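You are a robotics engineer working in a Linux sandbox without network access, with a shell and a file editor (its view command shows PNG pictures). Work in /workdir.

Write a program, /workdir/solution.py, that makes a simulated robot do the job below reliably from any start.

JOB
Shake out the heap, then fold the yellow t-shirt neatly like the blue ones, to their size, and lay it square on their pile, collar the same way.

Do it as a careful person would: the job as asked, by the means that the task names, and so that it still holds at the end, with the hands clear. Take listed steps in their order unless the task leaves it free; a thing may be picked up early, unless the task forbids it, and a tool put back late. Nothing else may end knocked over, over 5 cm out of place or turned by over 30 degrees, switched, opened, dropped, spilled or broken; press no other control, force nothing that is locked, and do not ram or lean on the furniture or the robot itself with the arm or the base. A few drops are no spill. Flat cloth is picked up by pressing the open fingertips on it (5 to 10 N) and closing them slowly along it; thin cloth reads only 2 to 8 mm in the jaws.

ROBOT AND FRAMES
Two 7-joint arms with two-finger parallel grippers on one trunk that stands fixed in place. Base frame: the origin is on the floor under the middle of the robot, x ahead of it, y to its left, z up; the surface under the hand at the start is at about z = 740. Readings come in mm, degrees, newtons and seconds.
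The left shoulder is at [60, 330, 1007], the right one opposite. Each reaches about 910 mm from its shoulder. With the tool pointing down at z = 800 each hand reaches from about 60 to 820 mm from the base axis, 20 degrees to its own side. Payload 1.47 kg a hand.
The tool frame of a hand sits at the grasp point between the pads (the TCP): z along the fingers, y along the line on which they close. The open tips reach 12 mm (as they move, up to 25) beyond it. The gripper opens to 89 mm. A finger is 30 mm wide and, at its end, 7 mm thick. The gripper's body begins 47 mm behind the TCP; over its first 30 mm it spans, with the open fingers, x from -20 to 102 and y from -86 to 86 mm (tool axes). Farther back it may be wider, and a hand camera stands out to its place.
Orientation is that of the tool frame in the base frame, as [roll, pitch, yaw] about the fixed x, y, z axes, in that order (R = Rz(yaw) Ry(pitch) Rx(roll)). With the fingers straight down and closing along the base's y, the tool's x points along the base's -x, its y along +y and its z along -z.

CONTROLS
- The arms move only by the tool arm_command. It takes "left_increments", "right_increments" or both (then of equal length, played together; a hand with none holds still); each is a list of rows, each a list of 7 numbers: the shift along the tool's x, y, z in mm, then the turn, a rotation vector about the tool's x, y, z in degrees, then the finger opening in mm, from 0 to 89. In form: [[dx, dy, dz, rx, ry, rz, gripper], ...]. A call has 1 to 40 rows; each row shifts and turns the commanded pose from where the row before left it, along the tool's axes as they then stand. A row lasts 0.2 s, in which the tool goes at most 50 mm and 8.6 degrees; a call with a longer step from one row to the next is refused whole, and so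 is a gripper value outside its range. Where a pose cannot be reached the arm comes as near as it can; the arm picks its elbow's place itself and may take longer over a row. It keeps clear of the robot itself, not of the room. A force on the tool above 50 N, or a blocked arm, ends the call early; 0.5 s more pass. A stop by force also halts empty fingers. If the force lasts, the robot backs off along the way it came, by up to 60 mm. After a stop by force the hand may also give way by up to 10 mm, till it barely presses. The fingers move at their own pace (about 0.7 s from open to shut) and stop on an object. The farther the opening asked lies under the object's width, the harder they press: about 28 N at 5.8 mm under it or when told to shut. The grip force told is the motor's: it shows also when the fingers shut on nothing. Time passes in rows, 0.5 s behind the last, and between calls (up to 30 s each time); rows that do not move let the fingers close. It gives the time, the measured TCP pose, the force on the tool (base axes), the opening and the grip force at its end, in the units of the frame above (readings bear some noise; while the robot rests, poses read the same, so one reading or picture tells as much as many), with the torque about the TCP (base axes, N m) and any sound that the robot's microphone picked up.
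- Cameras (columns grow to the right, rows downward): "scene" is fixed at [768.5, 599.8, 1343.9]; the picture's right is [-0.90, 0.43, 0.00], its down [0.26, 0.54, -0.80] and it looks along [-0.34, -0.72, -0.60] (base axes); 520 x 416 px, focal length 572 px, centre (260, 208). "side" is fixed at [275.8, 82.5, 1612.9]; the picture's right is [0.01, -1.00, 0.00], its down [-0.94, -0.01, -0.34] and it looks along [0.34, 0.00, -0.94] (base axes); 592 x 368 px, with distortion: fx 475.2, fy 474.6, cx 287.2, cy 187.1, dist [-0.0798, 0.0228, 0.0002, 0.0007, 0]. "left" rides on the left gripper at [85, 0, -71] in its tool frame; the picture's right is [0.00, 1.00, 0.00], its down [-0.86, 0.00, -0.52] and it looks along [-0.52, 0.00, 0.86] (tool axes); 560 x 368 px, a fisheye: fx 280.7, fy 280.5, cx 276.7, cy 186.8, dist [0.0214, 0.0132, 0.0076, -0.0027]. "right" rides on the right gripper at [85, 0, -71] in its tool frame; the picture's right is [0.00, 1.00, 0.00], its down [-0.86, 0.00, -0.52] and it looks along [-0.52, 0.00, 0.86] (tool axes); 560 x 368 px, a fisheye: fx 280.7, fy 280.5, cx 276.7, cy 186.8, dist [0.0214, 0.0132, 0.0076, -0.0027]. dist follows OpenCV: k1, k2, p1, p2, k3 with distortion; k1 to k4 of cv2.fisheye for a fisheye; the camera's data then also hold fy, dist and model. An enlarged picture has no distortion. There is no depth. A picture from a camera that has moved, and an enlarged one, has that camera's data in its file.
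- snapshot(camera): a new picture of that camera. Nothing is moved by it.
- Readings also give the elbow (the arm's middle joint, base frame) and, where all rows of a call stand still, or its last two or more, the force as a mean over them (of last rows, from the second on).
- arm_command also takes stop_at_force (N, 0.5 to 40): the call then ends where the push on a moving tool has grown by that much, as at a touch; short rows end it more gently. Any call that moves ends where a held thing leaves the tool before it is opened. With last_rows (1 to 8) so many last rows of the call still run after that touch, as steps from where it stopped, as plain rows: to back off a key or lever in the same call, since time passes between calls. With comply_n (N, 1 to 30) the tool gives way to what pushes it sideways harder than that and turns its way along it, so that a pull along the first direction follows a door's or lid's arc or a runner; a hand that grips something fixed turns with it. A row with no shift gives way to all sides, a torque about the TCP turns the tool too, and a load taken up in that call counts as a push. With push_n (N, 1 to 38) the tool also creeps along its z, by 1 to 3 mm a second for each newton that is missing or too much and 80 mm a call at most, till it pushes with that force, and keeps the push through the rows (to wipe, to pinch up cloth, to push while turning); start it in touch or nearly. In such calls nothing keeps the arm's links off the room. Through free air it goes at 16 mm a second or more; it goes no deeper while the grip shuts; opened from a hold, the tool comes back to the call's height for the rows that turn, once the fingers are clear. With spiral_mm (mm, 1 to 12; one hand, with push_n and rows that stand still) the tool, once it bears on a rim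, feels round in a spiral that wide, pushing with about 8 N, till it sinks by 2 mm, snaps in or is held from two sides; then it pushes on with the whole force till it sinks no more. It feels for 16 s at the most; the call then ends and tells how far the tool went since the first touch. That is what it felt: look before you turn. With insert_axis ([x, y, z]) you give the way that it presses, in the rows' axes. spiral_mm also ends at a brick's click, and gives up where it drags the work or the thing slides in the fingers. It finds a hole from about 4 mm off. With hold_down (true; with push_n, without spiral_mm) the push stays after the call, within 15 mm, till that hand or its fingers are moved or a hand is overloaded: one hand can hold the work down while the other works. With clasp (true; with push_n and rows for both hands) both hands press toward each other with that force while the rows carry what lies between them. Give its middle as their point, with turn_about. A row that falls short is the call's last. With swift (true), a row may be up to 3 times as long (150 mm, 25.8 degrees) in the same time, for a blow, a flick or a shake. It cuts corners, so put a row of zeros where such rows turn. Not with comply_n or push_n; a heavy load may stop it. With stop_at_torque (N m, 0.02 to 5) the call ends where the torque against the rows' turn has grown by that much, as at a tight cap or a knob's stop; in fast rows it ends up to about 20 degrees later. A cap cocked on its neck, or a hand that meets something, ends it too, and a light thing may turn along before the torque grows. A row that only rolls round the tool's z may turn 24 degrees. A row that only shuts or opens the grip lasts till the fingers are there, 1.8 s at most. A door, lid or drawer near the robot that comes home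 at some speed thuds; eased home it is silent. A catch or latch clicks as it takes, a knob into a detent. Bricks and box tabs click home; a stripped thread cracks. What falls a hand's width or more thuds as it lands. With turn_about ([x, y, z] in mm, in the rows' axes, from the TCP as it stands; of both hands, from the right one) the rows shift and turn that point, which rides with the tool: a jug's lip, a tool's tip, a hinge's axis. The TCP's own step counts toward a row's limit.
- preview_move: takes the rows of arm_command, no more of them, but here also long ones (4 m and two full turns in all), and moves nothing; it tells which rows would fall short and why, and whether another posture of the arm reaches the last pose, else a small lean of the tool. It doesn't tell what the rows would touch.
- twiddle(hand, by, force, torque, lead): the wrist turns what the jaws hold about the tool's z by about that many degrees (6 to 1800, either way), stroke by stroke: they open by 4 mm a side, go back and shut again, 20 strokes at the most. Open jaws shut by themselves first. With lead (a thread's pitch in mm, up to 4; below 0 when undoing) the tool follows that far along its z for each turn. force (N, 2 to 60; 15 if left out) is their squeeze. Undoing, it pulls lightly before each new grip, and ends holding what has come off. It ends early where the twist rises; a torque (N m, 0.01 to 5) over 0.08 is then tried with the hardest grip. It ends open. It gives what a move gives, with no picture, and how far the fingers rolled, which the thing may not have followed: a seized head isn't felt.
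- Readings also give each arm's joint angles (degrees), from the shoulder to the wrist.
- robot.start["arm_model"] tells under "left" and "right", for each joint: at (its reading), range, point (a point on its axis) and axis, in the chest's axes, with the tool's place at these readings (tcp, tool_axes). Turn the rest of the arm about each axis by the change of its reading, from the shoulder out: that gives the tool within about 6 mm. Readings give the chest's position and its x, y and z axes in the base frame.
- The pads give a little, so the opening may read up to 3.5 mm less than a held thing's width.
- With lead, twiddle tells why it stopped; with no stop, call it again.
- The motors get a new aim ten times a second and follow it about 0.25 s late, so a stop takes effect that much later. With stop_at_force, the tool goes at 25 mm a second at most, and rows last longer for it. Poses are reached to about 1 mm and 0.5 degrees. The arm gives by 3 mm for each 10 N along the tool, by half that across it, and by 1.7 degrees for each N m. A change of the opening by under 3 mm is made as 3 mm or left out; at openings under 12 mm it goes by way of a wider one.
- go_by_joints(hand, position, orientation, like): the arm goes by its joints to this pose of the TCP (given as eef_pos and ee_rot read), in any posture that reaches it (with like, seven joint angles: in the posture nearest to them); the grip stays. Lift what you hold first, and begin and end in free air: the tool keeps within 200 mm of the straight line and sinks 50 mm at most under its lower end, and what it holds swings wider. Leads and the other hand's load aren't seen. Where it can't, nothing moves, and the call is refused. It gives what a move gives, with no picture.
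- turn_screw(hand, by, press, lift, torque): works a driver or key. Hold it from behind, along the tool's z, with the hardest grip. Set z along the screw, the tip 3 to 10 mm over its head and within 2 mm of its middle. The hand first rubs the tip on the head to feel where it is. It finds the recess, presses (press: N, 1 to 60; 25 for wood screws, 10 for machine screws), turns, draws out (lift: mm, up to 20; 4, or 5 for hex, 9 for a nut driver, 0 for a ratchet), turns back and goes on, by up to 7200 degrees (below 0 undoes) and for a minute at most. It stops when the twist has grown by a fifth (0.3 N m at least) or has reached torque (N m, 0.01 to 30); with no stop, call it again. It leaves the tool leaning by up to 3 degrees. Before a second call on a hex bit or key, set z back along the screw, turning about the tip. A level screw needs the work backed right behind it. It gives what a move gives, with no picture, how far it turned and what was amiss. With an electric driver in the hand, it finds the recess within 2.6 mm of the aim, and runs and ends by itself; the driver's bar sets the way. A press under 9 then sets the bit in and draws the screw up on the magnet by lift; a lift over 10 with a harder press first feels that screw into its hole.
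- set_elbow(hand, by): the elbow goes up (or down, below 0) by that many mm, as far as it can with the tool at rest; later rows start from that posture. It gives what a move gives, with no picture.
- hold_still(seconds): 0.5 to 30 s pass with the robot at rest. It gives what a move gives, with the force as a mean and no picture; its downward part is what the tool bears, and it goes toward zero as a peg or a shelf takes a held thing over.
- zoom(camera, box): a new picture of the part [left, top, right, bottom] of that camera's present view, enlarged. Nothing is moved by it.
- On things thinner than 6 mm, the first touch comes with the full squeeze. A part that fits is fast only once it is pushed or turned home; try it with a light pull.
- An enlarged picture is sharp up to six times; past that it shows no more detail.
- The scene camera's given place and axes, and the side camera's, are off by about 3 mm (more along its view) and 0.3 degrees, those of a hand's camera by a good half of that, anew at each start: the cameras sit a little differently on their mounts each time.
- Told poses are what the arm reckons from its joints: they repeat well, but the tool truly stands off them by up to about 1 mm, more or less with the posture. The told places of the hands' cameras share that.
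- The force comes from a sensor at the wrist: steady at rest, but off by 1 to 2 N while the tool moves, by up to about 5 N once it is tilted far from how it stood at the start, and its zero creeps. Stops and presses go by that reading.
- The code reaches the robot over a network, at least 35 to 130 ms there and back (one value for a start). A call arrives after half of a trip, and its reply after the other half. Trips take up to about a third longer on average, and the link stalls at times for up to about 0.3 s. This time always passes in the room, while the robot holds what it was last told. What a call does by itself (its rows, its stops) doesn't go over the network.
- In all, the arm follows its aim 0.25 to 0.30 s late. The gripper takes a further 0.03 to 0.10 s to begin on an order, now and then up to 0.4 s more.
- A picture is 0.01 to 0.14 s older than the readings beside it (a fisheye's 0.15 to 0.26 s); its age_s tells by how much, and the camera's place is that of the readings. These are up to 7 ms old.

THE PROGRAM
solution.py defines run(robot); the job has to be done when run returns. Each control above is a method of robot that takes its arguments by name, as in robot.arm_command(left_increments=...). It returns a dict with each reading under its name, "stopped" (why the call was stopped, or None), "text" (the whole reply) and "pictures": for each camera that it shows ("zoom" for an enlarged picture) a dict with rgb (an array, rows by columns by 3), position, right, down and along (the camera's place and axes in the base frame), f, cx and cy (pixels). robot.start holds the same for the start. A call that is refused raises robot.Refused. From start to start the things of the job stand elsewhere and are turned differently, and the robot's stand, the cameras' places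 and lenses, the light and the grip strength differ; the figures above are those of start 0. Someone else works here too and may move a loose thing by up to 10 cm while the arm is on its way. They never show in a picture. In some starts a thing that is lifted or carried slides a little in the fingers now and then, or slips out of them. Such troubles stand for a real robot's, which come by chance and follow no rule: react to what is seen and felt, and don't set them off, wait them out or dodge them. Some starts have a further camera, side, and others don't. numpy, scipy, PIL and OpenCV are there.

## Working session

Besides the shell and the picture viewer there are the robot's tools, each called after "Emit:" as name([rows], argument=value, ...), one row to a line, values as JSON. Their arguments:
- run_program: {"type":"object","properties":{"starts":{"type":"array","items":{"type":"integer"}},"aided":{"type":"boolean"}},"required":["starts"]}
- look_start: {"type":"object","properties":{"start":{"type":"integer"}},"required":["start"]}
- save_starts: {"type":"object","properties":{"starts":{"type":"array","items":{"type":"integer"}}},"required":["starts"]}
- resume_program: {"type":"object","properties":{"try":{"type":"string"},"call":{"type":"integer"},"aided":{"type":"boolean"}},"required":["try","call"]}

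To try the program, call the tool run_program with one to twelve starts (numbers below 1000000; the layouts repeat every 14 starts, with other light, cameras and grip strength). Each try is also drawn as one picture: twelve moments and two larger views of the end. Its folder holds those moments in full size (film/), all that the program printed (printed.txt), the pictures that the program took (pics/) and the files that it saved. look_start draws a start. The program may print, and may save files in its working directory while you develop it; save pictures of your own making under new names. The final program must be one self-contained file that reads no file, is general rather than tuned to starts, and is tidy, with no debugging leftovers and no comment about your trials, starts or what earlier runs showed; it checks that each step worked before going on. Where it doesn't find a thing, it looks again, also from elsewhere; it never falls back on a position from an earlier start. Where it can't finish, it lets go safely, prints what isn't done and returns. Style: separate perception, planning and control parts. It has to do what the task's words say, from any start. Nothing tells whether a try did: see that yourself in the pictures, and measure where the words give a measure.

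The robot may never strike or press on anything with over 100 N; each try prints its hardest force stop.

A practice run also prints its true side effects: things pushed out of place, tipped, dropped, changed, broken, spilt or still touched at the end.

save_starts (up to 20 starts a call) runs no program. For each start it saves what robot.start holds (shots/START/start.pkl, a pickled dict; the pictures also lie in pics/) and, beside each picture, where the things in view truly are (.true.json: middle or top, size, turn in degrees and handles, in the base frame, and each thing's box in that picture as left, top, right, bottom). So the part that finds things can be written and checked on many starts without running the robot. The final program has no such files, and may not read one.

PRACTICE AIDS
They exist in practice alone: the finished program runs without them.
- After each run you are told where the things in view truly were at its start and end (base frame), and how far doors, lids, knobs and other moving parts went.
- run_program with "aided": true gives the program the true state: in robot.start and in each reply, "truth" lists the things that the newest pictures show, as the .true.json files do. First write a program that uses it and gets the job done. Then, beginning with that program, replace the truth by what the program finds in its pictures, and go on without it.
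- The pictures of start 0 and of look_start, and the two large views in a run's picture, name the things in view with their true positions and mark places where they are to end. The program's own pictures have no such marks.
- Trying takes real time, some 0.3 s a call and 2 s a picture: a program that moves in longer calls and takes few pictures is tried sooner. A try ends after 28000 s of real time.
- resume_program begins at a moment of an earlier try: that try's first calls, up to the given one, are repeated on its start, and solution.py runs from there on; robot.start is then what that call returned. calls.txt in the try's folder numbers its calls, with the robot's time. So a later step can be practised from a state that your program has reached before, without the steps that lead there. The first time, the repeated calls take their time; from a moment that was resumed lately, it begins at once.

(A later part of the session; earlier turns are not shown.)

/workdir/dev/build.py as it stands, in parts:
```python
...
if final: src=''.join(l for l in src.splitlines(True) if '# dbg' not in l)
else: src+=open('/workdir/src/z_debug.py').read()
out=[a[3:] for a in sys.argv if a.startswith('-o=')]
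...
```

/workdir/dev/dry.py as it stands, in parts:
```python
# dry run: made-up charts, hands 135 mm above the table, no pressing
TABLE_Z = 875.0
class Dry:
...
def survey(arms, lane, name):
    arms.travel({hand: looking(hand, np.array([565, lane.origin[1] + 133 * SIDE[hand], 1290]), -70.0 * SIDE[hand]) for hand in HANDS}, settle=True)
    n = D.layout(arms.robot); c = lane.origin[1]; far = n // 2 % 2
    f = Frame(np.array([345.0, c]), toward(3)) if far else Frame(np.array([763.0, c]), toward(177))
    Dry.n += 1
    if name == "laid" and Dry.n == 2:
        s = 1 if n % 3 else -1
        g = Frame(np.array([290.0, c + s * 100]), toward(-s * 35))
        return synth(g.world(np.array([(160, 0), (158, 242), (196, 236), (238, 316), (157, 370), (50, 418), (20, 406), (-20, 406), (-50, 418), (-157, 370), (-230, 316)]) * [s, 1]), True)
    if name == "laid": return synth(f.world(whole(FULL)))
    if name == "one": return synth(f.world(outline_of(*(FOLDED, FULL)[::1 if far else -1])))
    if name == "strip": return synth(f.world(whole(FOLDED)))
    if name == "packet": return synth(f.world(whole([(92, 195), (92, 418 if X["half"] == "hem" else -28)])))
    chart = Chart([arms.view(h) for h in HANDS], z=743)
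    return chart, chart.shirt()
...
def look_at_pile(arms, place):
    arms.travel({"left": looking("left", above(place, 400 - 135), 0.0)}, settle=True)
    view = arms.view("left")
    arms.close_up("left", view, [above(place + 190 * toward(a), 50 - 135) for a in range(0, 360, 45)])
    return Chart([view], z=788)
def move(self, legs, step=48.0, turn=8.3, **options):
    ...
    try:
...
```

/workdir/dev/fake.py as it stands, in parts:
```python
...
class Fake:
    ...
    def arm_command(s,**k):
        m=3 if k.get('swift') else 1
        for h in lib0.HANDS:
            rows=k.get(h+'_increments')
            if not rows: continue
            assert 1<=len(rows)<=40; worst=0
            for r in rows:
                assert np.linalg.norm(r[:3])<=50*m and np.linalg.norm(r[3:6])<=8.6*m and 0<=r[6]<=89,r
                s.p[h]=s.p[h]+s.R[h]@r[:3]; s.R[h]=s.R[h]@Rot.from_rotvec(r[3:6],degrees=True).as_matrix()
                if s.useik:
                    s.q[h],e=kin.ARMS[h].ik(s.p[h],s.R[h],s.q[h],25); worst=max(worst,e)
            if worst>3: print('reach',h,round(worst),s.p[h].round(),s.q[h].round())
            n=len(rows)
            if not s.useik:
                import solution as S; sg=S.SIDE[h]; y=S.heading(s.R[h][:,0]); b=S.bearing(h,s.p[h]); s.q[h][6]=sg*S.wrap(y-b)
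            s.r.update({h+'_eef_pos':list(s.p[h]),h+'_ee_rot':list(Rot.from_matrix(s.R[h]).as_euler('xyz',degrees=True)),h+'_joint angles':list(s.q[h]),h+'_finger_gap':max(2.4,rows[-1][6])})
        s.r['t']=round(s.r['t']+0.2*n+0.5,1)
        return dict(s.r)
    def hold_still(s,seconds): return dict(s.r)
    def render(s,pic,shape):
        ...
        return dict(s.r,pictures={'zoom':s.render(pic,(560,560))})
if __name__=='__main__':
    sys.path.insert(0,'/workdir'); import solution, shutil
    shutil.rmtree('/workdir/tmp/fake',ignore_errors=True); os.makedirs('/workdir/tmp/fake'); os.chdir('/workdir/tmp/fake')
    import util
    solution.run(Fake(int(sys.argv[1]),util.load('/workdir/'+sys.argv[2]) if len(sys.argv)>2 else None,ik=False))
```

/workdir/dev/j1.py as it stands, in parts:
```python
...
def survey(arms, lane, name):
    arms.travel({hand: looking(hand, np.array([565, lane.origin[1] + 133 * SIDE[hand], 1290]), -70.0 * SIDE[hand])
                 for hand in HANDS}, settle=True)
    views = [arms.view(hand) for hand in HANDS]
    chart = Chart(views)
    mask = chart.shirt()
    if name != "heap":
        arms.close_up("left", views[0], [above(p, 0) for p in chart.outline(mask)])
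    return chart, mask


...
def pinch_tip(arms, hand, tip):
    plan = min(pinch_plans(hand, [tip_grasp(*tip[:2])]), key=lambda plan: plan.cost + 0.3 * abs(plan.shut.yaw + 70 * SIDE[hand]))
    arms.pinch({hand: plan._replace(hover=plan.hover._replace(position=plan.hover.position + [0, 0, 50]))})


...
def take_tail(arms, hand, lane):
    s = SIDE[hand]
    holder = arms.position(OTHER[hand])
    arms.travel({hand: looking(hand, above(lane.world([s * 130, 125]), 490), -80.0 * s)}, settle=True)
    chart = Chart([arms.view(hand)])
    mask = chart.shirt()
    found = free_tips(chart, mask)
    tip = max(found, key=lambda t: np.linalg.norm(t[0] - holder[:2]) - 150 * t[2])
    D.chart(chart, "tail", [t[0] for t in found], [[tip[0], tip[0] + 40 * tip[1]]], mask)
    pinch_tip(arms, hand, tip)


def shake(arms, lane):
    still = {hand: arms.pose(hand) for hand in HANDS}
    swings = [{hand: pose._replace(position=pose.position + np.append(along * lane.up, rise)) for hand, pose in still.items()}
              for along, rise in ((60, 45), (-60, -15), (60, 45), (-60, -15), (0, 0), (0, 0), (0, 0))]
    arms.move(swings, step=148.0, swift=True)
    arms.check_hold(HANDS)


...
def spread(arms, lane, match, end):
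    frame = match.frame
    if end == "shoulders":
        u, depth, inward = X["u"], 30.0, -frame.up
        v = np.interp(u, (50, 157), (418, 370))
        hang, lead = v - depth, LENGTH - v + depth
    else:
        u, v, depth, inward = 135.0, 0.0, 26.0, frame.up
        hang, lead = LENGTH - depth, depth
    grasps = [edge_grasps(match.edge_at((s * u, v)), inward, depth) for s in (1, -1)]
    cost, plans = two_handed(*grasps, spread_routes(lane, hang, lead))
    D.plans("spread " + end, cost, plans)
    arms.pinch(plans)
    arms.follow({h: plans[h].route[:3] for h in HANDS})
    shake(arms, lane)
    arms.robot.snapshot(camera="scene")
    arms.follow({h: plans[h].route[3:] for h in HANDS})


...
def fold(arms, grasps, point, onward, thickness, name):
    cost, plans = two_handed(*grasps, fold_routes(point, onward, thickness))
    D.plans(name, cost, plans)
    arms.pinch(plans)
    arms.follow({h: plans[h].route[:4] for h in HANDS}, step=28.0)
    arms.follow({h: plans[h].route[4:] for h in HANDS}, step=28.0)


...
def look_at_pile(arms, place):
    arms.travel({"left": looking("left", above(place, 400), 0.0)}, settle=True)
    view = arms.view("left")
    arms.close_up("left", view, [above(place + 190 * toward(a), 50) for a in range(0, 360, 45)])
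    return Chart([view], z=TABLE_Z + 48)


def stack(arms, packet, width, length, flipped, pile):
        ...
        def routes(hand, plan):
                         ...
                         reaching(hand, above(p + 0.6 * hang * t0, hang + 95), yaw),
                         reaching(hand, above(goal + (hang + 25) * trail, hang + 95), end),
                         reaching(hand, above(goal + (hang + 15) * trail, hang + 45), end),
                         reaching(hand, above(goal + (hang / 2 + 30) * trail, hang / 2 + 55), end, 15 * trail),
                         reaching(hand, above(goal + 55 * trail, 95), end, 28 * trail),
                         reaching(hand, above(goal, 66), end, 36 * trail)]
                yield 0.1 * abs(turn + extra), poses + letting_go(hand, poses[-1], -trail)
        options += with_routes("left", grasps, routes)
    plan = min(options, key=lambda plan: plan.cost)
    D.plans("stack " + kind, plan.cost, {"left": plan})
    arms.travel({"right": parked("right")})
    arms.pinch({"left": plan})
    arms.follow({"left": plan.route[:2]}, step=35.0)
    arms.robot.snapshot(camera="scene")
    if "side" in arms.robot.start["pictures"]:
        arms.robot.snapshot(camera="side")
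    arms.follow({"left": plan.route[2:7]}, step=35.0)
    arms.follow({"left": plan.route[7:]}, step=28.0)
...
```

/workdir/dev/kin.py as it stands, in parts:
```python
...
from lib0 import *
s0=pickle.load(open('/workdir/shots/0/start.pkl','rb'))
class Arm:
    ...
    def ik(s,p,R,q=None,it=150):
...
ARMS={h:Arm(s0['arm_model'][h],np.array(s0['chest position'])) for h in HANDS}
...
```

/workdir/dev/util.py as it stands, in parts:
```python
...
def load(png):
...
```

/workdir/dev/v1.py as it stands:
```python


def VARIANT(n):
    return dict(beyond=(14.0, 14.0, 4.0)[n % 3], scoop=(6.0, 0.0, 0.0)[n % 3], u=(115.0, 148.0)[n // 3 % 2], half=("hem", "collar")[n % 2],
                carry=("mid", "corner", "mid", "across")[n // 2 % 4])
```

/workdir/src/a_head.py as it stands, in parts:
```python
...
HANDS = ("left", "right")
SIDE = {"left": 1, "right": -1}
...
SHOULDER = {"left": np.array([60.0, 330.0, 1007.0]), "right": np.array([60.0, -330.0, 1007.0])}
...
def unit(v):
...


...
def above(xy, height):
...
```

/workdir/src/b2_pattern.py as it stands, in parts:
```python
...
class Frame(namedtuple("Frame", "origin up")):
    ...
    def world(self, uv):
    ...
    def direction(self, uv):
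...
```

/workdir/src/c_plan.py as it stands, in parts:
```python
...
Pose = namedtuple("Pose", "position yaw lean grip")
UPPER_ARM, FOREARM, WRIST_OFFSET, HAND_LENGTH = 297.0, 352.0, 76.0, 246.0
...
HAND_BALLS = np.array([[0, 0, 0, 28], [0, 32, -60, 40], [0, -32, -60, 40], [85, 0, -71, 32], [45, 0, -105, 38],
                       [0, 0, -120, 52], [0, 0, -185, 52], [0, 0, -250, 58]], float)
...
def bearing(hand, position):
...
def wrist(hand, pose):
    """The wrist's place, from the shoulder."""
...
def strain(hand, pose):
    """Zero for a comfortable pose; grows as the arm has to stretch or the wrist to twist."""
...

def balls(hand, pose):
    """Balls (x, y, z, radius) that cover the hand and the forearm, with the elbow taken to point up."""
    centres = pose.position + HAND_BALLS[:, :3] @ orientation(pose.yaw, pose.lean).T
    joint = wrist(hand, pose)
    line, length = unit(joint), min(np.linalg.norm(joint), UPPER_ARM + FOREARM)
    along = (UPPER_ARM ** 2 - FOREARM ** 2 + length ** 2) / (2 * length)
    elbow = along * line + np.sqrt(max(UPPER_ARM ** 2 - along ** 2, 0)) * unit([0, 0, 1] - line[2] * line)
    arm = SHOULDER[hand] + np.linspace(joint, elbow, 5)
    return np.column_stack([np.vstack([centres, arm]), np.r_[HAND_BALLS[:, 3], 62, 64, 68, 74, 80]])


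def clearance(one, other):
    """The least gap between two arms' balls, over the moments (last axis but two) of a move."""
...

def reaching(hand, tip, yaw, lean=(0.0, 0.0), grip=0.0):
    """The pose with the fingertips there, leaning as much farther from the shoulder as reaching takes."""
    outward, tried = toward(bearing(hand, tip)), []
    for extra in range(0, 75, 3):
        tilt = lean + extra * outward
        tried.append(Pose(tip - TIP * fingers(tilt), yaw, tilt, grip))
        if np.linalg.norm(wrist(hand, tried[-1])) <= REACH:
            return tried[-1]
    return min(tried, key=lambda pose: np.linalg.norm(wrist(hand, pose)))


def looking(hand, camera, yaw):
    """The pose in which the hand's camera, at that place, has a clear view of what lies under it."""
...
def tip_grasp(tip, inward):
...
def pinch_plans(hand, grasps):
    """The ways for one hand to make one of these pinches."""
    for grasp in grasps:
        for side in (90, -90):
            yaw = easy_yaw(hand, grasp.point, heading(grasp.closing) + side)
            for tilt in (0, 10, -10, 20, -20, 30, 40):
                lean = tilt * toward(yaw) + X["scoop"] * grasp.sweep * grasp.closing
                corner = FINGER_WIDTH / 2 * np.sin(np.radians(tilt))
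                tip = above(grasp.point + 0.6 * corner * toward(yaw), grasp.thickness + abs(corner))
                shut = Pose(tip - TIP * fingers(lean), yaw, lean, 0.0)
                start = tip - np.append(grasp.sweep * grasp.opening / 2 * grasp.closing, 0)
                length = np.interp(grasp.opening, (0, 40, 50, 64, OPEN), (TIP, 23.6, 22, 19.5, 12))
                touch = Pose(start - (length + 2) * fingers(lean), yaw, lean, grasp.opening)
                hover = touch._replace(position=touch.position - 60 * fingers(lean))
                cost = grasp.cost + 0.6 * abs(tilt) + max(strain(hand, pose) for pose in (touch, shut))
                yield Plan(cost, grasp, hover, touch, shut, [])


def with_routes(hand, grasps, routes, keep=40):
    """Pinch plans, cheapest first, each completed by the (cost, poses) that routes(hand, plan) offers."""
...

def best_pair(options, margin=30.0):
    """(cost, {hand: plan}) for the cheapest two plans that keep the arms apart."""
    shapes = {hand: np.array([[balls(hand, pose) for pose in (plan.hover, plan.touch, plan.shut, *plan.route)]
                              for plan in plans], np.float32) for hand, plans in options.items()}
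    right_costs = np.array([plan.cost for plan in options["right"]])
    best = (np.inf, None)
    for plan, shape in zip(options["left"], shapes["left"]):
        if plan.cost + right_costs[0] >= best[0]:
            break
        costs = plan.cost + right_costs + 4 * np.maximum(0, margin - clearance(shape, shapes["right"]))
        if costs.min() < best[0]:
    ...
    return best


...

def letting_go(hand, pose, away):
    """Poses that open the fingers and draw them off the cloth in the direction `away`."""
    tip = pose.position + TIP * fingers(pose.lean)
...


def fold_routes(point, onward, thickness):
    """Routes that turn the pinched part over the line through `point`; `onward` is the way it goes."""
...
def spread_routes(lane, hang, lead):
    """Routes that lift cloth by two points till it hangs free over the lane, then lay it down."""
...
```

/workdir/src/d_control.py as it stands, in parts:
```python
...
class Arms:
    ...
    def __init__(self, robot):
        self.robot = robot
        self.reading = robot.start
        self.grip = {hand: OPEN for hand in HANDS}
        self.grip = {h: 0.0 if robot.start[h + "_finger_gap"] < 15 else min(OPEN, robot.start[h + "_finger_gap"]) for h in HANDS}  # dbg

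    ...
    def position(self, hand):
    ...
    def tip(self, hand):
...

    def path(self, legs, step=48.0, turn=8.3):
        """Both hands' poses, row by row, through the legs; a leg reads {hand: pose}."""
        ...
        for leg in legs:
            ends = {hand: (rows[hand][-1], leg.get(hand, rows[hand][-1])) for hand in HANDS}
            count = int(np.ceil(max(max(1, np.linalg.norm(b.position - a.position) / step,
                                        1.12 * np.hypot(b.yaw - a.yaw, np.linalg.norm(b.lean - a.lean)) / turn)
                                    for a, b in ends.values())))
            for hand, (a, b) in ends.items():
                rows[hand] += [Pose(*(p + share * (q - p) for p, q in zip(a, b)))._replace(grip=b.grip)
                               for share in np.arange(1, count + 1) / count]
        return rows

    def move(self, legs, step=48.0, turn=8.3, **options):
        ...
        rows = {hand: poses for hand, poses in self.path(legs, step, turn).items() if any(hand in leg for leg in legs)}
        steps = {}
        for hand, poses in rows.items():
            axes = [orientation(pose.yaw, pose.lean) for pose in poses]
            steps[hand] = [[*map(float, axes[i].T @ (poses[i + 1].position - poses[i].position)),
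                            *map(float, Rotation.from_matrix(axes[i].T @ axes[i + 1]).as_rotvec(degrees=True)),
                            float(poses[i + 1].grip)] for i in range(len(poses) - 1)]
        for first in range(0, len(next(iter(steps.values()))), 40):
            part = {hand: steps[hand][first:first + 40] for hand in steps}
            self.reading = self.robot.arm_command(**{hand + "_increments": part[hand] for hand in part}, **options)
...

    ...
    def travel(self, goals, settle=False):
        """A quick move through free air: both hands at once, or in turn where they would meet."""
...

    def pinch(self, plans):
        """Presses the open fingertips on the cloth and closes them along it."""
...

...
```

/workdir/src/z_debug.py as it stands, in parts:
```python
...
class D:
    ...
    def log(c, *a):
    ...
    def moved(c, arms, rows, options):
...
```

```bash
cd /workdir && python - <<'E'
p='/workdir/src/c_plan.py'; s=open(p).read()

s=s.replace('''def balls(hand, pose):
    """Balls (x, y, z, radius) that cover the hand and the forearm, with the elbow taken to point up."""
    centres = pose.position + HAND_BALLS[:, :3] @ orientation(pose.yaw, pose.lean).T
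    joint = wrist(hand, pose)
    line, length = unit(joint), min(np.linalg.norm(joint), UPPER_ARM + FOREARM)
    along = (UPPER_ARM ** 2 - FOREARM ** 2 + length ** 2) / (2 * length)
    elbow = along * line + np.sqrt(max(UPPER_ARM ** 2 - along ** 2, 0)) * unit([0, 0, 1] - line[2] * line)
    arm = SHOULDER[hand] + np.linspace(joint, elbow, 5)
    return np.column_stack([np.vstack([centres, arm]), np.r_[HAND_BALLS[:, 3], 62, 64, 68, 74, 80]])
''','''def balls(hand, pose, forearm=None):
    """Balls (x, y, z, radius) that cover the hand and the forearm; if that isn't given, the elbow points up."""
    centres = pose.position + HAND_BALLS[:, :3] @ orientation(pose.yaw, pose.lean).T
    if forearm is None:
        joint = wrist(hand, pose)
        line, length = unit(joint), min(np.linalg.norm(joint), UPPER_ARM + FOREARM)
        along = (UPPER_ARM ** 2 - FOREARM ** 2 + length ** 2) / (2 * length)
        elbow = along * line + np.sqrt(max(UPPER_ARM ** 2 - along ** 2, 0)) * unit([0, 0, 1] - line[2] * line)
        forearm = SHOULDER[hand] + [joint, elbow]
    return np.column_stack([np.vstack([centres, np.linspace(*forearm, 5)]), np.r_[HAND_BALLS[:, 3], 62, 64, 66, 68, 70]])
''')

s=s.replace('''def reaching(hand, tip''','''def between(a, b, step=48.0, turn=8.3):
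    """How many steps it takes from one pose to another."""
    swing = 1.12 * np.hypot(b.yaw - a.yaw, np.linalg.norm(b.lean - a.lean))
    return int(np.ceil(max(1, np.linalg.norm(b.position - a.position) / step, swing / turn)))


def steps(a, b, count):
    return [Pose(*(p + share * (q - p) for p, q in zip(a, b)))._replace(grip=b.grip)
            for share in np.arange(1, count + 1) / count]


class Chain:
    """An arm's joints. Along a path they turn as little as they can, so the posture can be foreseen."""

    def __init__(self, start, hand):
        model, chest = start["arm_model"][hand], np.array(start["chest axes"], float)
        self.hand, self.at = hand, np.array(model["at"], float)
        self.points = start["chest position"] + np.array(model["point"]) @ chest
        self.axes = np.array([unit(axis) for axis in np.array(model["axis"]) @ chest])
        self.tcp = start["chest position"] + np.array(model["tcp"]) @ chest
        self.tool = (np.array(model["tool_axes"]) @ chest).T
        self.limits = np.array(model["range"], float).T
        self.limits[0, [3, 5]] = 26, 4  # neither a straight elbow nor a straight wrist

    def forward(self, angles):
        turn, shift, points, axes = np.eye(3), np.zeros(3), [], []
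        for point, axis, angle in zip(self.points, self.axes, np.radians(angles - self.at)):
            points.append(turn @ point + shift)
            axes.append(turn @ axis)
            turn = turn @ cv2.Rodrigues(axis * angle)[0]
            shift = points[-1] - turn @ point
        return turn @ self.tcp + shift, turn @ self.tool, np.array(points), np.array(axes)

    def follow(self, angles, pose):
        """The joint angles at a pose near the present one, and the joints' places."""
        for _ in range(3):
            tcp, tool, points, axes = self.forward(angles)
            error = np.r_[pose.position - tcp, 200 * cv2.Rodrigues(orientation(pose.yaw, pose.lean) @ tool.T)[0].ravel()]
            jacobian = np.vstack([np.cross(axes, tcp - points).T, 200 * axes.T])
            angles = angles + np.degrees(jacobian.T @ np.linalg.solve(jacobian @ jacobian.T + 400 * np.eye(6), error))
        return angles, points

    def foresee(self, angles, pose, goals):
        """(the least room in degrees that the joints keep, the balls at each goal) along a route."""
        room, shapes = np.inf, []
        for goal in goals:
            for pose in steps(pose, goal, between(pose, goal, 70.0, 20.0)):
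                angles, points = self.follow(angles, pose)
                room = min(room, np.min(angles - self.limits[0]), np.min(self.limits[1] - angles))
            shapes.append(balls(self.hand, goal, points[[5, 3]]))
        return room, np.array(shapes)


def easy_posture(hand, pose):
    """Joint angles with the elbow up, from which the arm can reach out in any direction."""
    return [30.0, 5.0, -15.0, 90.0, 0.0, 80.0, float(SIDE[hand] * (pose.yaw - bearing(hand, pose.position)))]


def reaching(hand, tip''')

a=s.index('def best_pair'); b=s.index('def letting_go')
s=s[:a]+'''def poses_of(plan):
    return [plan.hover, plan.touch, plan.shut, *plan.route]


def best_plans(options, foresee, margin=30.0):
    """(cost, {hand: plan}) for the cheapest plans that the joints can follow and that keep the arms apart."""
    costs = [np.array([plan.cost for plan in plans]) for plans in options.values()]
    shapes = [np.array([[balls(hand, pose) for pose in poses_of(plan)] for plan in plans], np.float32)
              for hand, plans in options.items()]
    crowding, checked = {}, set()
    while True:
        totals = costs[0] if len(costs) == 1 else costs[0][:, None] + costs[1]
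        for row, extra in crowding.items():
            totals[row] += extra
        best = np.unravel_index(np.argmin(totals), totals.shape)
        if len(best) == 2 and best[0] not in crowding:
            crowding[best[0]] = 4 * np.maximum(0, margin - clearance(shapes[0][best[0]], shapes[1]))
        elif len(checked) > 40 or checked >= set(enumerate(best)):
            return float(totals[best]), {hand: options[hand][k] for hand, k in zip(options, best)}
        else:
            for (which, k), hand in zip(enumerate(best), options):
                if (which, k) not in checked:
                    checked.add((which, k))
                    room, shapes[which][k] = foresee(hand, poses_of(options[hand][k]))
                    costs[which][k] += min(400, 10 * max(0, 14 - room))
                    crowding.pop(best[0], None)


def two_handed(one, other, routes, foresee):
    """The best plans for taking both sets of grasps, whichever hand takes which.

    routes(left's point, right's point) gives the function that offers the ways on from there.
    """
    results = []
    for left, right in ((one, other), (other, one)):
        if left[0].point[1] > right[0].point[1] - 130:
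            ways = routes(left[0].point, right[0].point)
            options = {"left": with_routes("left", left, ways), "right": with_routes("right", right, ways)}
            results.append(best_plans(options, foresee))
    D.log("costs", [r[0] for r in results])  # dbg
    return min(results, key=lambda result: result[0])


'''+s[b:]
s=s.replace("cost = grasp.cost + 0.6 * abs(tilt) + max(strain(hand, pose) for pose in (touch, shut))","cost = grasp.cost + 0.6 * abs(tilt) + max(strain(hand, pose) for pose in (hover, touch, shut))")
open(p,'w').write(s)

p='/workdir/src/d_control.py'; s=open(p).read()
a=s.index('            ends = {hand: (rows'); b=s.index('        return rows\n')
s=s[:a]+'''            ends = {hand: (rows[hand][-1], leg.get(hand, rows[hand][-1])) for hand in HANDS}
            count = max(between(*end, step, turn) for end in ends.values())
            for hand, end in ends.items():
                rows[hand] += steps(*end, count)
'''+s[b:]
s=s.replace("steps = {}","increments = {}").replace('''            steps[hand] = [[*map(float, axes[i].T @ (poses[i + 1].position - poses[i].position)),
                            *map(float, Rotation.from_matrix(axes[i].T @ axes[i + 1]).as_rotvec(degrees=True)),
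                            float(poses[i + 1].grip)] for i in range(len(poses) - 1)]''','''            increments[hand] = [[*map(float, axes[i].T @ (poses[i + 1].position - poses[i].position)),
                                 *map(float, Rotation.from_matrix(axes[i].T @ axes[i + 1]).as_rotvec(degrees=True)),
                                 float(poses[i + 1].grip)] for i in range(len(poses) - 1)]''').replace("iter(steps.values())","iter(increments.values())").replace("steps[hand][first:first + 40] for hand in steps","increments[hand][first:first + 40] for hand in increments")
s=s.replace('''        self.reading = robot.start
''','''        self.reading = robot.start
        self.chains = {hand: Chain(D.model(robot.start), hand) for hand in HANDS}
''')
s=s.replace('''    def path(self''','''    def foresee(self, hand, goals):
        return self.chains[hand].foresee(np.array(self.reading[hand + "_joint angles"], float), self.pose(hand), goals)

    def path(self''')
s=s.replace('''    def pinch(self, plans):''','''    def withdraw(self, goals):
        """Takes empty hands up to these poses, and brings the arms back to an easy posture."""
        waiting = sorted(goals, key=lambda hand: -self.position(hand)[0])
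        for hand in waiting * 2:
            goal = goals[hand]
            if hand in waiting:
                turn = Rotation.from_matrix(orientation(goal.yaw, goal.lean)).as_euler("xyz", degrees=True)
                try:
                    self.reading = self.robot.go_by_joints(hand=hand, position=goal.position.tolist(),
                                                           orientation=turn.tolist(), like=easy_posture(hand, goal))
                    D.moved(self, {hand: [goal]}, {"joints": 1})  # dbg
                    waiting.remove(hand)
                except self.robot.Refused as why:
                    D.log("REFUSED", hand, str(why)[:300])  # dbg
                    continue
        self.travel(goals, settle=True)

    def pinch(self, plans):''')
open(p,'w').write(s)

p='/workdir/dev/j1.py'; s=open(p).read()
s=s.replace('''    arms.travel({hand: looking(hand, np.array([565, lane.origin[1] + 133 * SIDE[hand], 1290]), -70.0 * SIDE[hand])
                 for hand in HANDS}, settle=True)''','''    arms.withdraw({hand: looking(hand, np.array([565, lane.origin[1] + 133 * SIDE[hand], 1290]), -70.0 * SIDE[hand])
                   for hand in HANDS})''')
s=s.replace("arms.travel({hand: looking(hand, above(lane.world([s * 130, 125]), 490), -80.0 * s)}, settle=True)","arms.withdraw({hand: looking(hand, above(lane.world([s * 130, 125]), 490), -80.0 * s)})")
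s=s.replace('''    plan = min(pinch_plans(hand, [tip_grasp(*tip[:2])]), key=lambda plan: plan.cost + 0.3 * abs(plan.shut.yaw + 70 * SIDE[hand]))
''','''    lifted = lambda hand, plan: [(0.3 * abs(plan.shut.yaw + 70 * SIDE[hand]), [reaching(hand, above(plan.grasp.point, 150), plan.shut.yaw)])]
    plan = best_plans({hand: with_routes(hand, [tip_grasp(*tip[:2])], lifted)}, arms.foresee)[1][hand]
''')
s=s.replace('''    swings = [{hand: pose._replace(position=pose.position + np.append(along * lane.up, rise)) for hand, pose in still.items()}
              for along, rise in ((60, 45), (-60, -15), (60, 45), (-60, -15), (0, 0), (0, 0), (0, 0))]
    arms.move(swings, step=148.0, swift=True)''','''    swings = [{hand: reaching(hand, arms.tip(hand) + np.append(along * lane.up, rise), pose.yaw, pose.lean) for hand, pose in still.items()}
              for along, rise in ((55, -20), (-55, 30), (55, -20), (-55, 30), (0, 0), (0, 0), (0, 0))]
    arms.move(swings, 148.0, 25.0, swift=True)''')
s=s.replace("spread_routes(lane, hang, lead))","spread_routes(lane, hang, lead), arms.foresee)").replace("fold_routes(point, onward, thickness))","fold_routes(point, onward, thickness), arms.foresee)")
s=s.replace('''    plan = min(options, key=lambda plan: plan.cost)
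    D.plans("stack " + kind, plan.cost, {"left": plan})''','''    cost, plans = best_plans({"left": options}, arms.foresee)
    plan = plans["left"]
    D.plans("stack " + kind, cost, plans)''')
s=s.replace('''arms.travel({"left": looking("left", above(place, 400), 0.0)}, settle=True)''','''arms.withdraw({"left": looking("left", above(place, 400), 0.0)})''')
open(p,'w').write(s)

p='/workdir/dev/dry.py'; s=open(p).read()
s=s.replace("arms.travel({hand: looking(hand, np.array([565, lane.origin[1] + 133 * SIDE[hand], 1290]), -70.0 * SIDE[hand]) for hand in HANDS}, settle=True)","arms.withdraw({hand: looking(hand, np.array([565, lane.origin[1] + 133 * SIDE[hand], 1290]), -70.0 * SIDE[hand]) for hand in HANDS})")
s=s.replace('''arms.travel({"left": looking("left", above(place, 400 - 135), 0.0)}, settle=True)''','''arms.withdraw({"left": looking("left", above(place, 400 + 740 - TABLE_Z), 0.0)})''').replace("50 - 135","50 + 740 - TABLE_Z")
s=s.replace("TABLE_Z = 875.0","import os\nTABLE_Z = 740.0 if os.environ.get('FAKE') else 870.0")
open(p,'w').write(s)

p='/workdir/dev/fake.py'; s=open(p).read()
s=s.replace("ik=False))","ik=True))").replace("    def hold_still(","""    def go_by_joints(s,hand,position,orientation,like):
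        h=hand; s.p[h]=np.array(position); s.R[h]=Rot.from_euler('xyz',orientation,degrees=True).as_matrix()
        s.q[h],e=kin.ARMS[h].ik(s.p[h],s.R[h],like)
        s.r.update({h+'_eef_pos':list(s.p[h]),h+'_ee_rot':list(orientation),h+'_joint angles':list(s.q[h])}); s.r['t']+=2
        return dict(s.r)
    def hold_still(""").replace("print('reach',h,","print('reach',s.r['t'],h,").replace("if __name__=='__main__':\n","if __name__=='__main__':\n    os.environ['FAKE']='1'\n")
open(p,'w').write(s)
import pickle,json
m=pickle.load(open('/workdir/shots/0/start.pkl','rb'))
open('/workdir/src/z_debug.py','a').write(f'''    MODEL = {json.dumps({k:m[k] for k in ("arm_model","chest position","chest axes")})}
    @classmethod
    def model(c, start):
        return start if "arm_model" in start else c.MODEL
''')
E
cat > dev/b.sh <<'E'
#!/bin/sh
cd /workdir && python dev/build.py src/a_head.py src/b_camera.py src/b2_pattern.py src/c_plan.py src/d_control.py "$@"
E
chmod +x dev/b.sh; dev/b.sh dev/j1.py dev/v1.py dev/dry.py
for n in 0 1 3 10; do python dev/fake.py $n; cut -c1-200 tmp/fake/log.txt | grep -E "PLAN|costs|SETB"; done
```

```text
   5.5     1s costs [43,601]
   5.5     1s PLAN spread shoulders 43 left at [657,-4.79] closing 130 sweep 1 open 44 yaw 40 lean [15,13] cost 33 end lean [36,0]
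   5.5     1s PLAN spread shoulders 43 right at [493,-241] closing 145 sweep 1 open 44 yaw 55 lean [0,0] cost 10.48 end lean [36,0]
  22.8     2s costs [42,26]
  22.8     2s PLAN side 26 left at [642,198] closing -80 sweep 1 open 41 yaw 10 lean [-10,-2] cost 19.57 end lean [22,11]
  22.8     2s PLAN side 26 right at [360,112] closing -87 sweep 1 open 41 yaw 3 lean [10,1] cost 6 end lean [8,32]
  33.8     2s costs [34,42]
  33.8     2s PLAN side 34 left at [376,-160] closing 70 sweep 1 open 41 yaw -20 lean [19,-7] cost 17.75 end lean [20,-31]
  33.8     2s PLAN side 34 right at [662,-215] closing 86 sweep 1 open 41 yaw -4 lean [0,0] cost 15.89 end lean [16,-7]
  44.8     5s costs [60,482]
  44.8     5s PLAN half hem 60 left at [367,43] closing -20 sweep 1 open 43 yaw 70 lean [0,0] cost 27 end lean [10,-19]
  44.8     5s PLAN half hem 60 right at [375,-91] closing 26 sweep 1 open 43 yaw -64 lean [-4,9] cost 34 end lean [9,24]
  57.8     5s PLAN stack corner 8.1 left at [565,50] closing -42 sweep 1 open 50 yaw 48 lean [0,0] cost 8.1 end lean [15,33]
   5.5     1s costs [43,601]
   5.5     1s PLAN spread shoulders 43 left at [657,-4.79] closing 130 sweep 1 open 44 yaw 40 lean [15,13] cost 33 end lean [36,0]
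   5.5     1s PLAN spread shoulders 43 right at [493,-241] closing 145 sweep 1 open 44 yaw 55 lean [0,0] cost 10.48 end lean [36,0]
  22.8     2s costs [42,26]
  22.8     2s PLAN side 26 left at [642,198] closing -80 sweep 1 open 41 yaw 10 lean [-10,-2] cost 19.57 end lean [22,11]
  22.8     2s PLAN side 26 right at [360,112] closing -87 sweep 1 open 41 yaw 3 lean [10,1] cost 6 end lean [8,32]
  33.8     2s costs [34,42]
  33.8     2s PLAN side 34 left at [376,-160] closing 70 sweep 1 open 41 yaw -20 lean [19,-7] cost 17.75 end lean [20,-31]
  33.8     2s PLAN side 34 right at [662,-215] closing 86 sweep 1 open 41 yaw -4 lean [0,0] cost 15.89 end lean [16,-7]
  44.8     5s costs [60,482]
  44.8     5s PLAN half hem 60 left at [367,43] closing -20 sweep 1 open 43 yaw 70 lean [0,0] cost 27 end lean [10,-19]
  44.8     5s PLAN half hem 60 right at [375,-91] closing 26 sweep 1 open 43 yaw -64 lean [-4,9] cost 34 end lean [9,24]
  57.8     5s PLAN stack corner 8.1 left at [565,50] closing -42 sweep 1 open 50 yaw 48 lean [0,0] cost 8.1 end lean [15,33]
   5.5     1s costs [43,601]
   5.5     1s PLAN spread shoulders 43 left at [657,-4.79] closing 130 sweep 1 open 44 yaw 40 lean [15,13] cost 33 end lean [36,0]
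   5.5     1s PLAN spread shoulders 43 right at [493,-241] closing 145 sweep 1 open 44 yaw 55 lean [0,0] cost 10.48 end lean [36,0]
  22.8     2s costs [42,26]
  22.8     2s PLAN side 26 left at [642,198] closing -80 sweep 1 open 41 yaw 10 lean [-10,-2] cost 19.57 end lean [22,11]
  22.8     2s PLAN side 26 right at [360,112] closing -87 sweep 1 open 41 yaw 3 lean [10,1] cost 6 end lean [8,32]
  33.8     2s costs [34,42]
  33.8     2s PLAN side 34 left at [376,-160] closing 70 sweep 1 open 41 yaw -20 lean [19,-7] cost 17.75 end lean [20,-31]
  33.8     2s PLAN side 34 right at [662,-215] closing 86 sweep 1 open 41 yaw -4 lean [0,0] cost 15.89 end lean [16,-7]
  44.8     5s costs [60,482]
  44.8     5s PLAN half hem 60 left at [367,43] closing -20 sweep 1 open 43 yaw 70 lean [0,0] cost 27 end lean [10,-19]
  44.8     5s PLAN half hem 60 right at [375,-91] closing 26 sweep 1 open 43 yaw -64 lean [-4,9] cost 34 end lean [9,24]
  57.8     5s PLAN stack corner 8.1 left at [565,50] closing -42 sweep 1 open 50 yaw 48 lean [0,0] cost 8.1 end lean [15,33]
   5.5     1s costs [43,601]
   5.5     1s PLAN spread shoulders 43 left at [657,-4.79] closing 130 sweep 1 open 44 yaw 40 lean [15,13] cost 33 end lean [36,0]
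   5.5     1s PLAN spread shoulders 43 right at [493,-241] closing 145 sweep 1 open 44 yaw 55 lean [0,0] cost 10.48 end lean [36,0]
  22.8     2s costs [42,26]
  22.8     2s PLAN side 26 left at [642,198] closing -80 sweep 1 open 41 yaw 10 lean [-10,-2] cost 19.57 end lean [22,11]
  22.8     2s PLAN side 26 right at [360,112] closing -87 sweep 1 open 41 yaw 3 lean [10,1] cost 6 end lean [8,32]
  33.8     2s costs [34,42]
  33.8     2s PLAN side 34 left at [376,-160] closing 70 sweep 1 open 41 yaw -20 lean [19,-7] cost 17.75 end lean [20,-31]
  33.8     2s PLAN side 34 right at [662,-215] closing 86 sweep 1 open 41 yaw -4 lean [0,0] cost 15.89 end lean [16,-7]
  44.8     5s costs [60,482]
  44.8     5s PLAN half hem 60 left at [367,43] closing -20 sweep 1 open 43 yaw 70 lean [0,0] cost 27 end lean [10,-19]
  44.8     5s PLAN half hem 60 right at [375,-91] closing 26 sweep 1 open 43 yaw -64 lean [-4,9] cost 34 end lean [9,24]
  57.8     5s PLAN stack corner 8.1 left at [565,50] closing -42 sweep 1 open 50 yaw 48 lean [0,0] cost 8.1 end lean [15,33]Traceback (most recent call last):
  File "/workdir/dev/fake.py", line 53, in <module>
    sys.path.insert(0,'/workdir'); import solution, shutil
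                                   ^^^^^^^^^^^^^^^^^^^^^^^
  File "/workdir/solution.py", line 1035, in <module>
    class D:
    ...<70 lines>...
            return start if "arm_model" in start else c.MODEL
  File "/workdir/solution.py", line 1103, in D
    MODEL = {"arm_model": {"left": {"at": [112.67, -52.47, -84.51, 100.71, -52.23, 87.76, -145.37], "range": [[-175.0, 175.0], [-116.0, 118.0], [-175.0, 175.0], [-3.0, 181.0], [-175.0, 175.0], [-95.0, 178.0], [-175.0, 175.0]], "point": [[60.0, 330.0, 0.0], [60.0, 330.0, 0.0], [149.6, 544.4, 178.5], [196.6, 521.4, 182.5], [514.9, 377.0, 216.7], [514.9, 377.0, 216.7], [577.6, 334.1, 119.8]], "axis": [[0.0, 0.0, -1.0], [0.9227, -0.3854, 0.0], [-0.3056, -0.7317, -0.6092], [0.3221, 0.5227, -0.7894], [-0.8236, 0.5659, 0.0386], [0.5663, 0.8242, 0.0009], [-0.0009, -0.0005, 1.0]], "slides": [false, false, false, false, false, false, false], "tcp": [577.7, 334.1, -30.0], "tool_axes": [[-1.0, -0.0024, -0.0009], [-0.0024, 1.0, 0.0005], [0.0009, 0.0005, -1.0]]}, "right": {"at": [18.54, -0.33, 5.09, 116.4, 0.01, 63.84, -156.4], "range": [[-175.0, 175.0], [-116.0, 118.0], [-175.0, 175.0], [-3.0, 181.0], [-175.0, 175.0], [-95.0, 178.0], [-175.0, 175.0]], "point": [[60.0, -330.0, 0.0], [60.0, -330.0, 0.0], [58.4, -330.5, 293.0], [106.5, -309.5, 293.3], [419.6, -172.6, 212.4], [419.6, -172.6, 212.4], [489.3, -142.1, 115.5]], "axis": [[0.0, 0.0, 1.0], [-0.3179, 0.9481, 0.0], [-0.0055, -0.0018, 1.0], [-0.4008, 0.9162, -0.0005], [0.823, 0.3598, -0.4396], [-0.4008, 0.9162, -0.0004], [0.0015, 0.0002, -1.0]], "slides": [false, false, false, false, false, false, false], "tcp": [489.6, -142.1, -34.3], "tool_axes": [[-1.0, -0.0005, -0.0015], [-0.0005, 1.0, 0.0002], [0.0015, 0.0002, -1.0]]}}, "chest position": [-0.0, 0.1, 1007.1], "chest axes": [[1.0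, 0.0004, 0.0], [-0.0004, 1.0, 0.0], [0.0, 0.0, 1.0]]}
                                                                                                                                                                                                                                                                                                                                                                                                                                                                                                                                                                                                              ^^^^^
NameError: name 'false' is not defined. Did you mean: 'False'?
Traceback (most recent call last):
  File "/workdir/dev/fake.py", line 53, in <module>
    sys.path.insert(0,'/workdir'); import solution, shutil
                                   ^^^^^^^^^^^^^^^^^^^^^^^
  File "/workdir/solution.py", line 1035, in <module>
    class D:
  File "/workdir/solution.py", line 1103, in D
    MODEL = {"arm_model": {"left": {"at": [112.67, -52.47, -84.51, 100.71, -52.23, 87.76, -145.37], "range": [[-175.0, 175.0], [-116.0, 118.0], [-175.0, 175.0], [-3.0, 181.0], [-175.0, 175.0], [-95.0, 178.0], [-175.0, 175.0]], "point": [[60.0, 330.0, 0.0], [60.0, 330.0, 0.0], [149.6, 544.4, 178.5], [196.6, 521.4, 182.5], [514.9, 377.0, 216.7], [514.9, 377.0, 216.7], [577.6, 334.1, 119.8]], "axis": [[0.0, 0.0, -1.0], [0.9227, -0.3854, 0.0], [-0.3056, -0.7317, -0.6092], [0.3221, 0.5227, -0.7894], [-0.8236, 0.5659, 0.0386], [0.5663, 0.8242, 0.0009], [-0.0009, -0.0005, 1.0]], "slides": [false, false, false, false, false, false, false], "tcp": [577.7, 334.1, -30.0], "tool_axes": [[-1.0, -0.0024, -0.0009], [-0.0024, 1.0, 0.0005], [0.0009, 0.0005, -1.0]]}, "right":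 {"at": [18.54, -0.33, 5.09, 116.4, 0.01, 63.84, -156.4], "range": [[-175.0, 175.0], [-116.0, 118.0], [-175.0, 175.0], [-3.0, 181.0], [-175.0, 175.0], [-95.0, 178.0], [-175.0, 175.0]], "point": [[60.0, -330.0, 0.0], [60.0, -330.0, 0.0], [58.4, -330.5, 293.0], [106.5, -309.5, 293.3], [419.6, -172.6, 212.4], [419.6, -172.6, 212.4], [489.3, -142.1, 115.5]], "axis": [[0.0, 0.0, 1.0], [-0.3179, 0.9481, 0.0], [-0.0055, -0.0018, 1.0], [-0.4008, 0.9162, -0.0005], [0.823, 0.3598, -0.4396], [-0.4008, 0.9162, -0.0004], [0.0015, 0.0002, -1.0]], "slides": [false, false, false, false, false, false, false], "tcp": [489.6, -142.1, -34.3], "tool_axes": [[-1.0, -0.0005, -0.0015], [-0.0005, 1.0, 0.0002], [0.0015, 0.0002, -1.0]]}}, "chest position": [-0.0, 0.1, 1007.1], "chest axes": [[1.0, 0.0004, 0.0], [-0.0004, 1.0, 0.0], [0.0, 0.0, 1.0]]}
                                                                                                                                                                                                                                                                                                                                                                                                                                                                                                                                                                                                              ^^^^^
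NameError: name 'false' is not defined. Did you mean: 'False'?
Traceback (most recent call last):
  File "/workdir/dev/fake.py", line 53, in <module>
    sys.path.insert(0,'/workdir'); import solution, shutil
                                   ^^^^^^^^^^^^^^^^^^^^^^^
  File "/workdir/solution.py", line 1035, in <module>
    class D:
  File "/workdir/solution.py", line 1103, in D
    MODEL = {"arm_model": {"left": {"at": [112.67, -52.47, -84.51, 100.71, -52.23, 87.76, -145.37], "range": [[-175.0, 175.0], [-116.0, 118.0], [-175.0, 175.0], [-3.0, 181.0], [-175.0, 175.0], [-95.0, 178.0], [-175.0, 175.0]], "point": [[60.0, 330.0, 0.0], [60.0, 330.0, 0.0], [149.6, 544.4, 178.5], [196.6, 521.4, 182.5], [514.9, 377.0, 216.7], [514.9, 377.0, 216.7], [577.6, 334.1, 119.8]], "axis": [[0.0, 0.0, -1.0], [0.9227, -0.3854, 0.0], [-0.3056, -0.7317, -0.6092], [0.3221, 0.5227, -0.7894], [-0.8236, 0.5659, 0.0386], [0.5663, 0.8242, 0.0009], [-0.0009, -0.0005, 1.0]], "slides": [false, false, false, false, false, false, false], "tcp": [577.7, 334.1, -30.0], "tool_axes": [[-1.0, -0.0024, -0.0009], [-0.0024, 1.0, 0.0005], [0.0009, 0.0005, -1.0]]}, "right": {"at": [18.54, -0.33, 5.09, 116.4, 0.01, 63.84, -156.4], "range": [[-175.0, 175.0], [-116.0, 118.0], [-175.0, 175.0], [-3.0, 181.0], [-175.0, 175.0], [-95.0, 178.0], [-175.0, 175.0]], "point": [[60.0, -330.0, 0.0], [60.0, -330.0, 0.0], [58.4, -330.5, 293.0], [106.5, -309.5, 293.3], [419.6, -172.6, 212.4], [419.6, -172.6, 212.4], [489.3, -142.1, 115.5]], "axis": [[0.0, 0.0, 1.0], [-0.3179, 0.9481, 0.0], [-0.0055, -0.0018, 1.0], [-0.4008, 0.9162, -0.0005], [0.823, 0.3598, -0.4396], [-0.4008, 0.9162, -0.0004], [0.0015, 0.0002, -1.0]], "slides": [false, false, false, false, false, false, false], "tcp": [489.6, -142.1, -34.3], "tool_axes": [[-1.0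, -0.0005, -0.0015], [-0.0005, 1.0, 0.0002], [0.0015, 0.0002, -1.0]]}}, "chest position": [-0.0, 0.1, 1007.1], "chest axes": [[1.0, 0.0004, 0.0], [-0.0004, 1.0, 0.0], [0.0, 0.0, 1.0]]}
                                                                                                                                                                                                                                                                                                                                                                                                                                                                                                                                                                                                              ^^^^^
NameError: name 'false' is not defined. Did you mean: 'False'?
Traceback (most recent call last):
  File "/workdir/dev/fake.py", line 53, in <module>
    sys.path.insert(0,'/workdir'); import solution, shutil
                                   ^^^^^^^^^^^^^^^^^^^^^^^
  File "/workdir/solution.py", line 1035, in <module>
    class D:
  File "/workdir/solution.py", line 1103, in D
    MODEL = {"arm_model": {"left": {"at": [112.67, -52.47, -84.51, 100.71, -52.23, 87.76, -145.37], "range": [[-175.0, 175.0], [-116.0, 118.0], [-175.0, 175.0], [-3.0, 181.0], [-175.0, 175.0], [-95.0, 178.0], [-175.0, 175.0]], "point": [[60.0, 330.0, 0.0], [60.0, 330.0, 0.0], [149.6, 544.4, 178.5], [196.6, 521.4, 182.5], [514.9, 377.0, 216.7], [514.9, 377.0, 216.7], [577.6, 334.1, 119.8]], "axis": [[0.0, 0.0, -1.0], [0.9227, -0.3854, 0.0], [-0.3056, -0.7317, -0.6092], [0.3221, 0.5227, -0.7894], [-0.8236, 0.5659, 0.0386], [0.5663, 0.8242, 0.0009], [-0.0009, -0.0005, 1.0]], "slides": [false, false, false, false, false, false, false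], "tcp": [577.7, 334.1, -30.0], "tool_axes": [[-1.0, -0.0024, -0.0009], [-0.0024, 1.0, 0.0005], [0.0009, 0.0005, -1.0]]}, "right": {"at": [18.54, -0.33, 5.09, 116.4, 0.01, 63.84, -156.4], "range": [[-175.0, 175.0], [-116.0, 118.0], [-175.0, 175.0], [-3.0, 181.0], [-175.0, 175.0], [-95.0, 178.0], [-175.0, 175.0]], "point": [[60.0, -330.0, 0.0], [60.0, -330.0, 0.0], [58.4, -330.5, 293.0], [106.5, -309.5, 293.3], [419.6, -172.6, 212.4], [419.6, -172.6, 212.4], [489.3, -142.1, 115.5]], "axis": [[0.0, 0.0, 1.0], [-0.3179, 0.9481, 0.0], [-0.0055, -0.0018, 1.0], [-0.4008, 0.9162, -0.0005], [0.823, 0.3598, -0.4396], [-0.4008, 0.9162, -0.0004], [0.0015, 0.0002, -1.0]], "slides": [false, false, false, false, false, false, false], "tcp": [489.6, -142.1, -34.3], "tool_axes": [[-1.0, -0.0005, -0.0015], [-0.0005, 1.0, 0.0002], [0.0015, 0.0002, -1.0]]}}, "chest position": [-0.0, 0.1, 1007.1], "chest axes": [[1.0, 0.0004, 0.0], [-0.0004, 1.0, 0.0], [0.0, 0.0, 1.0]]}
                                                                                                                                                                                                                                                                                                                                                                                                                                                                                                                                                                                                              ^^^^^
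NameError: name 'false' is not defined. Did you mean: 'False'?
```

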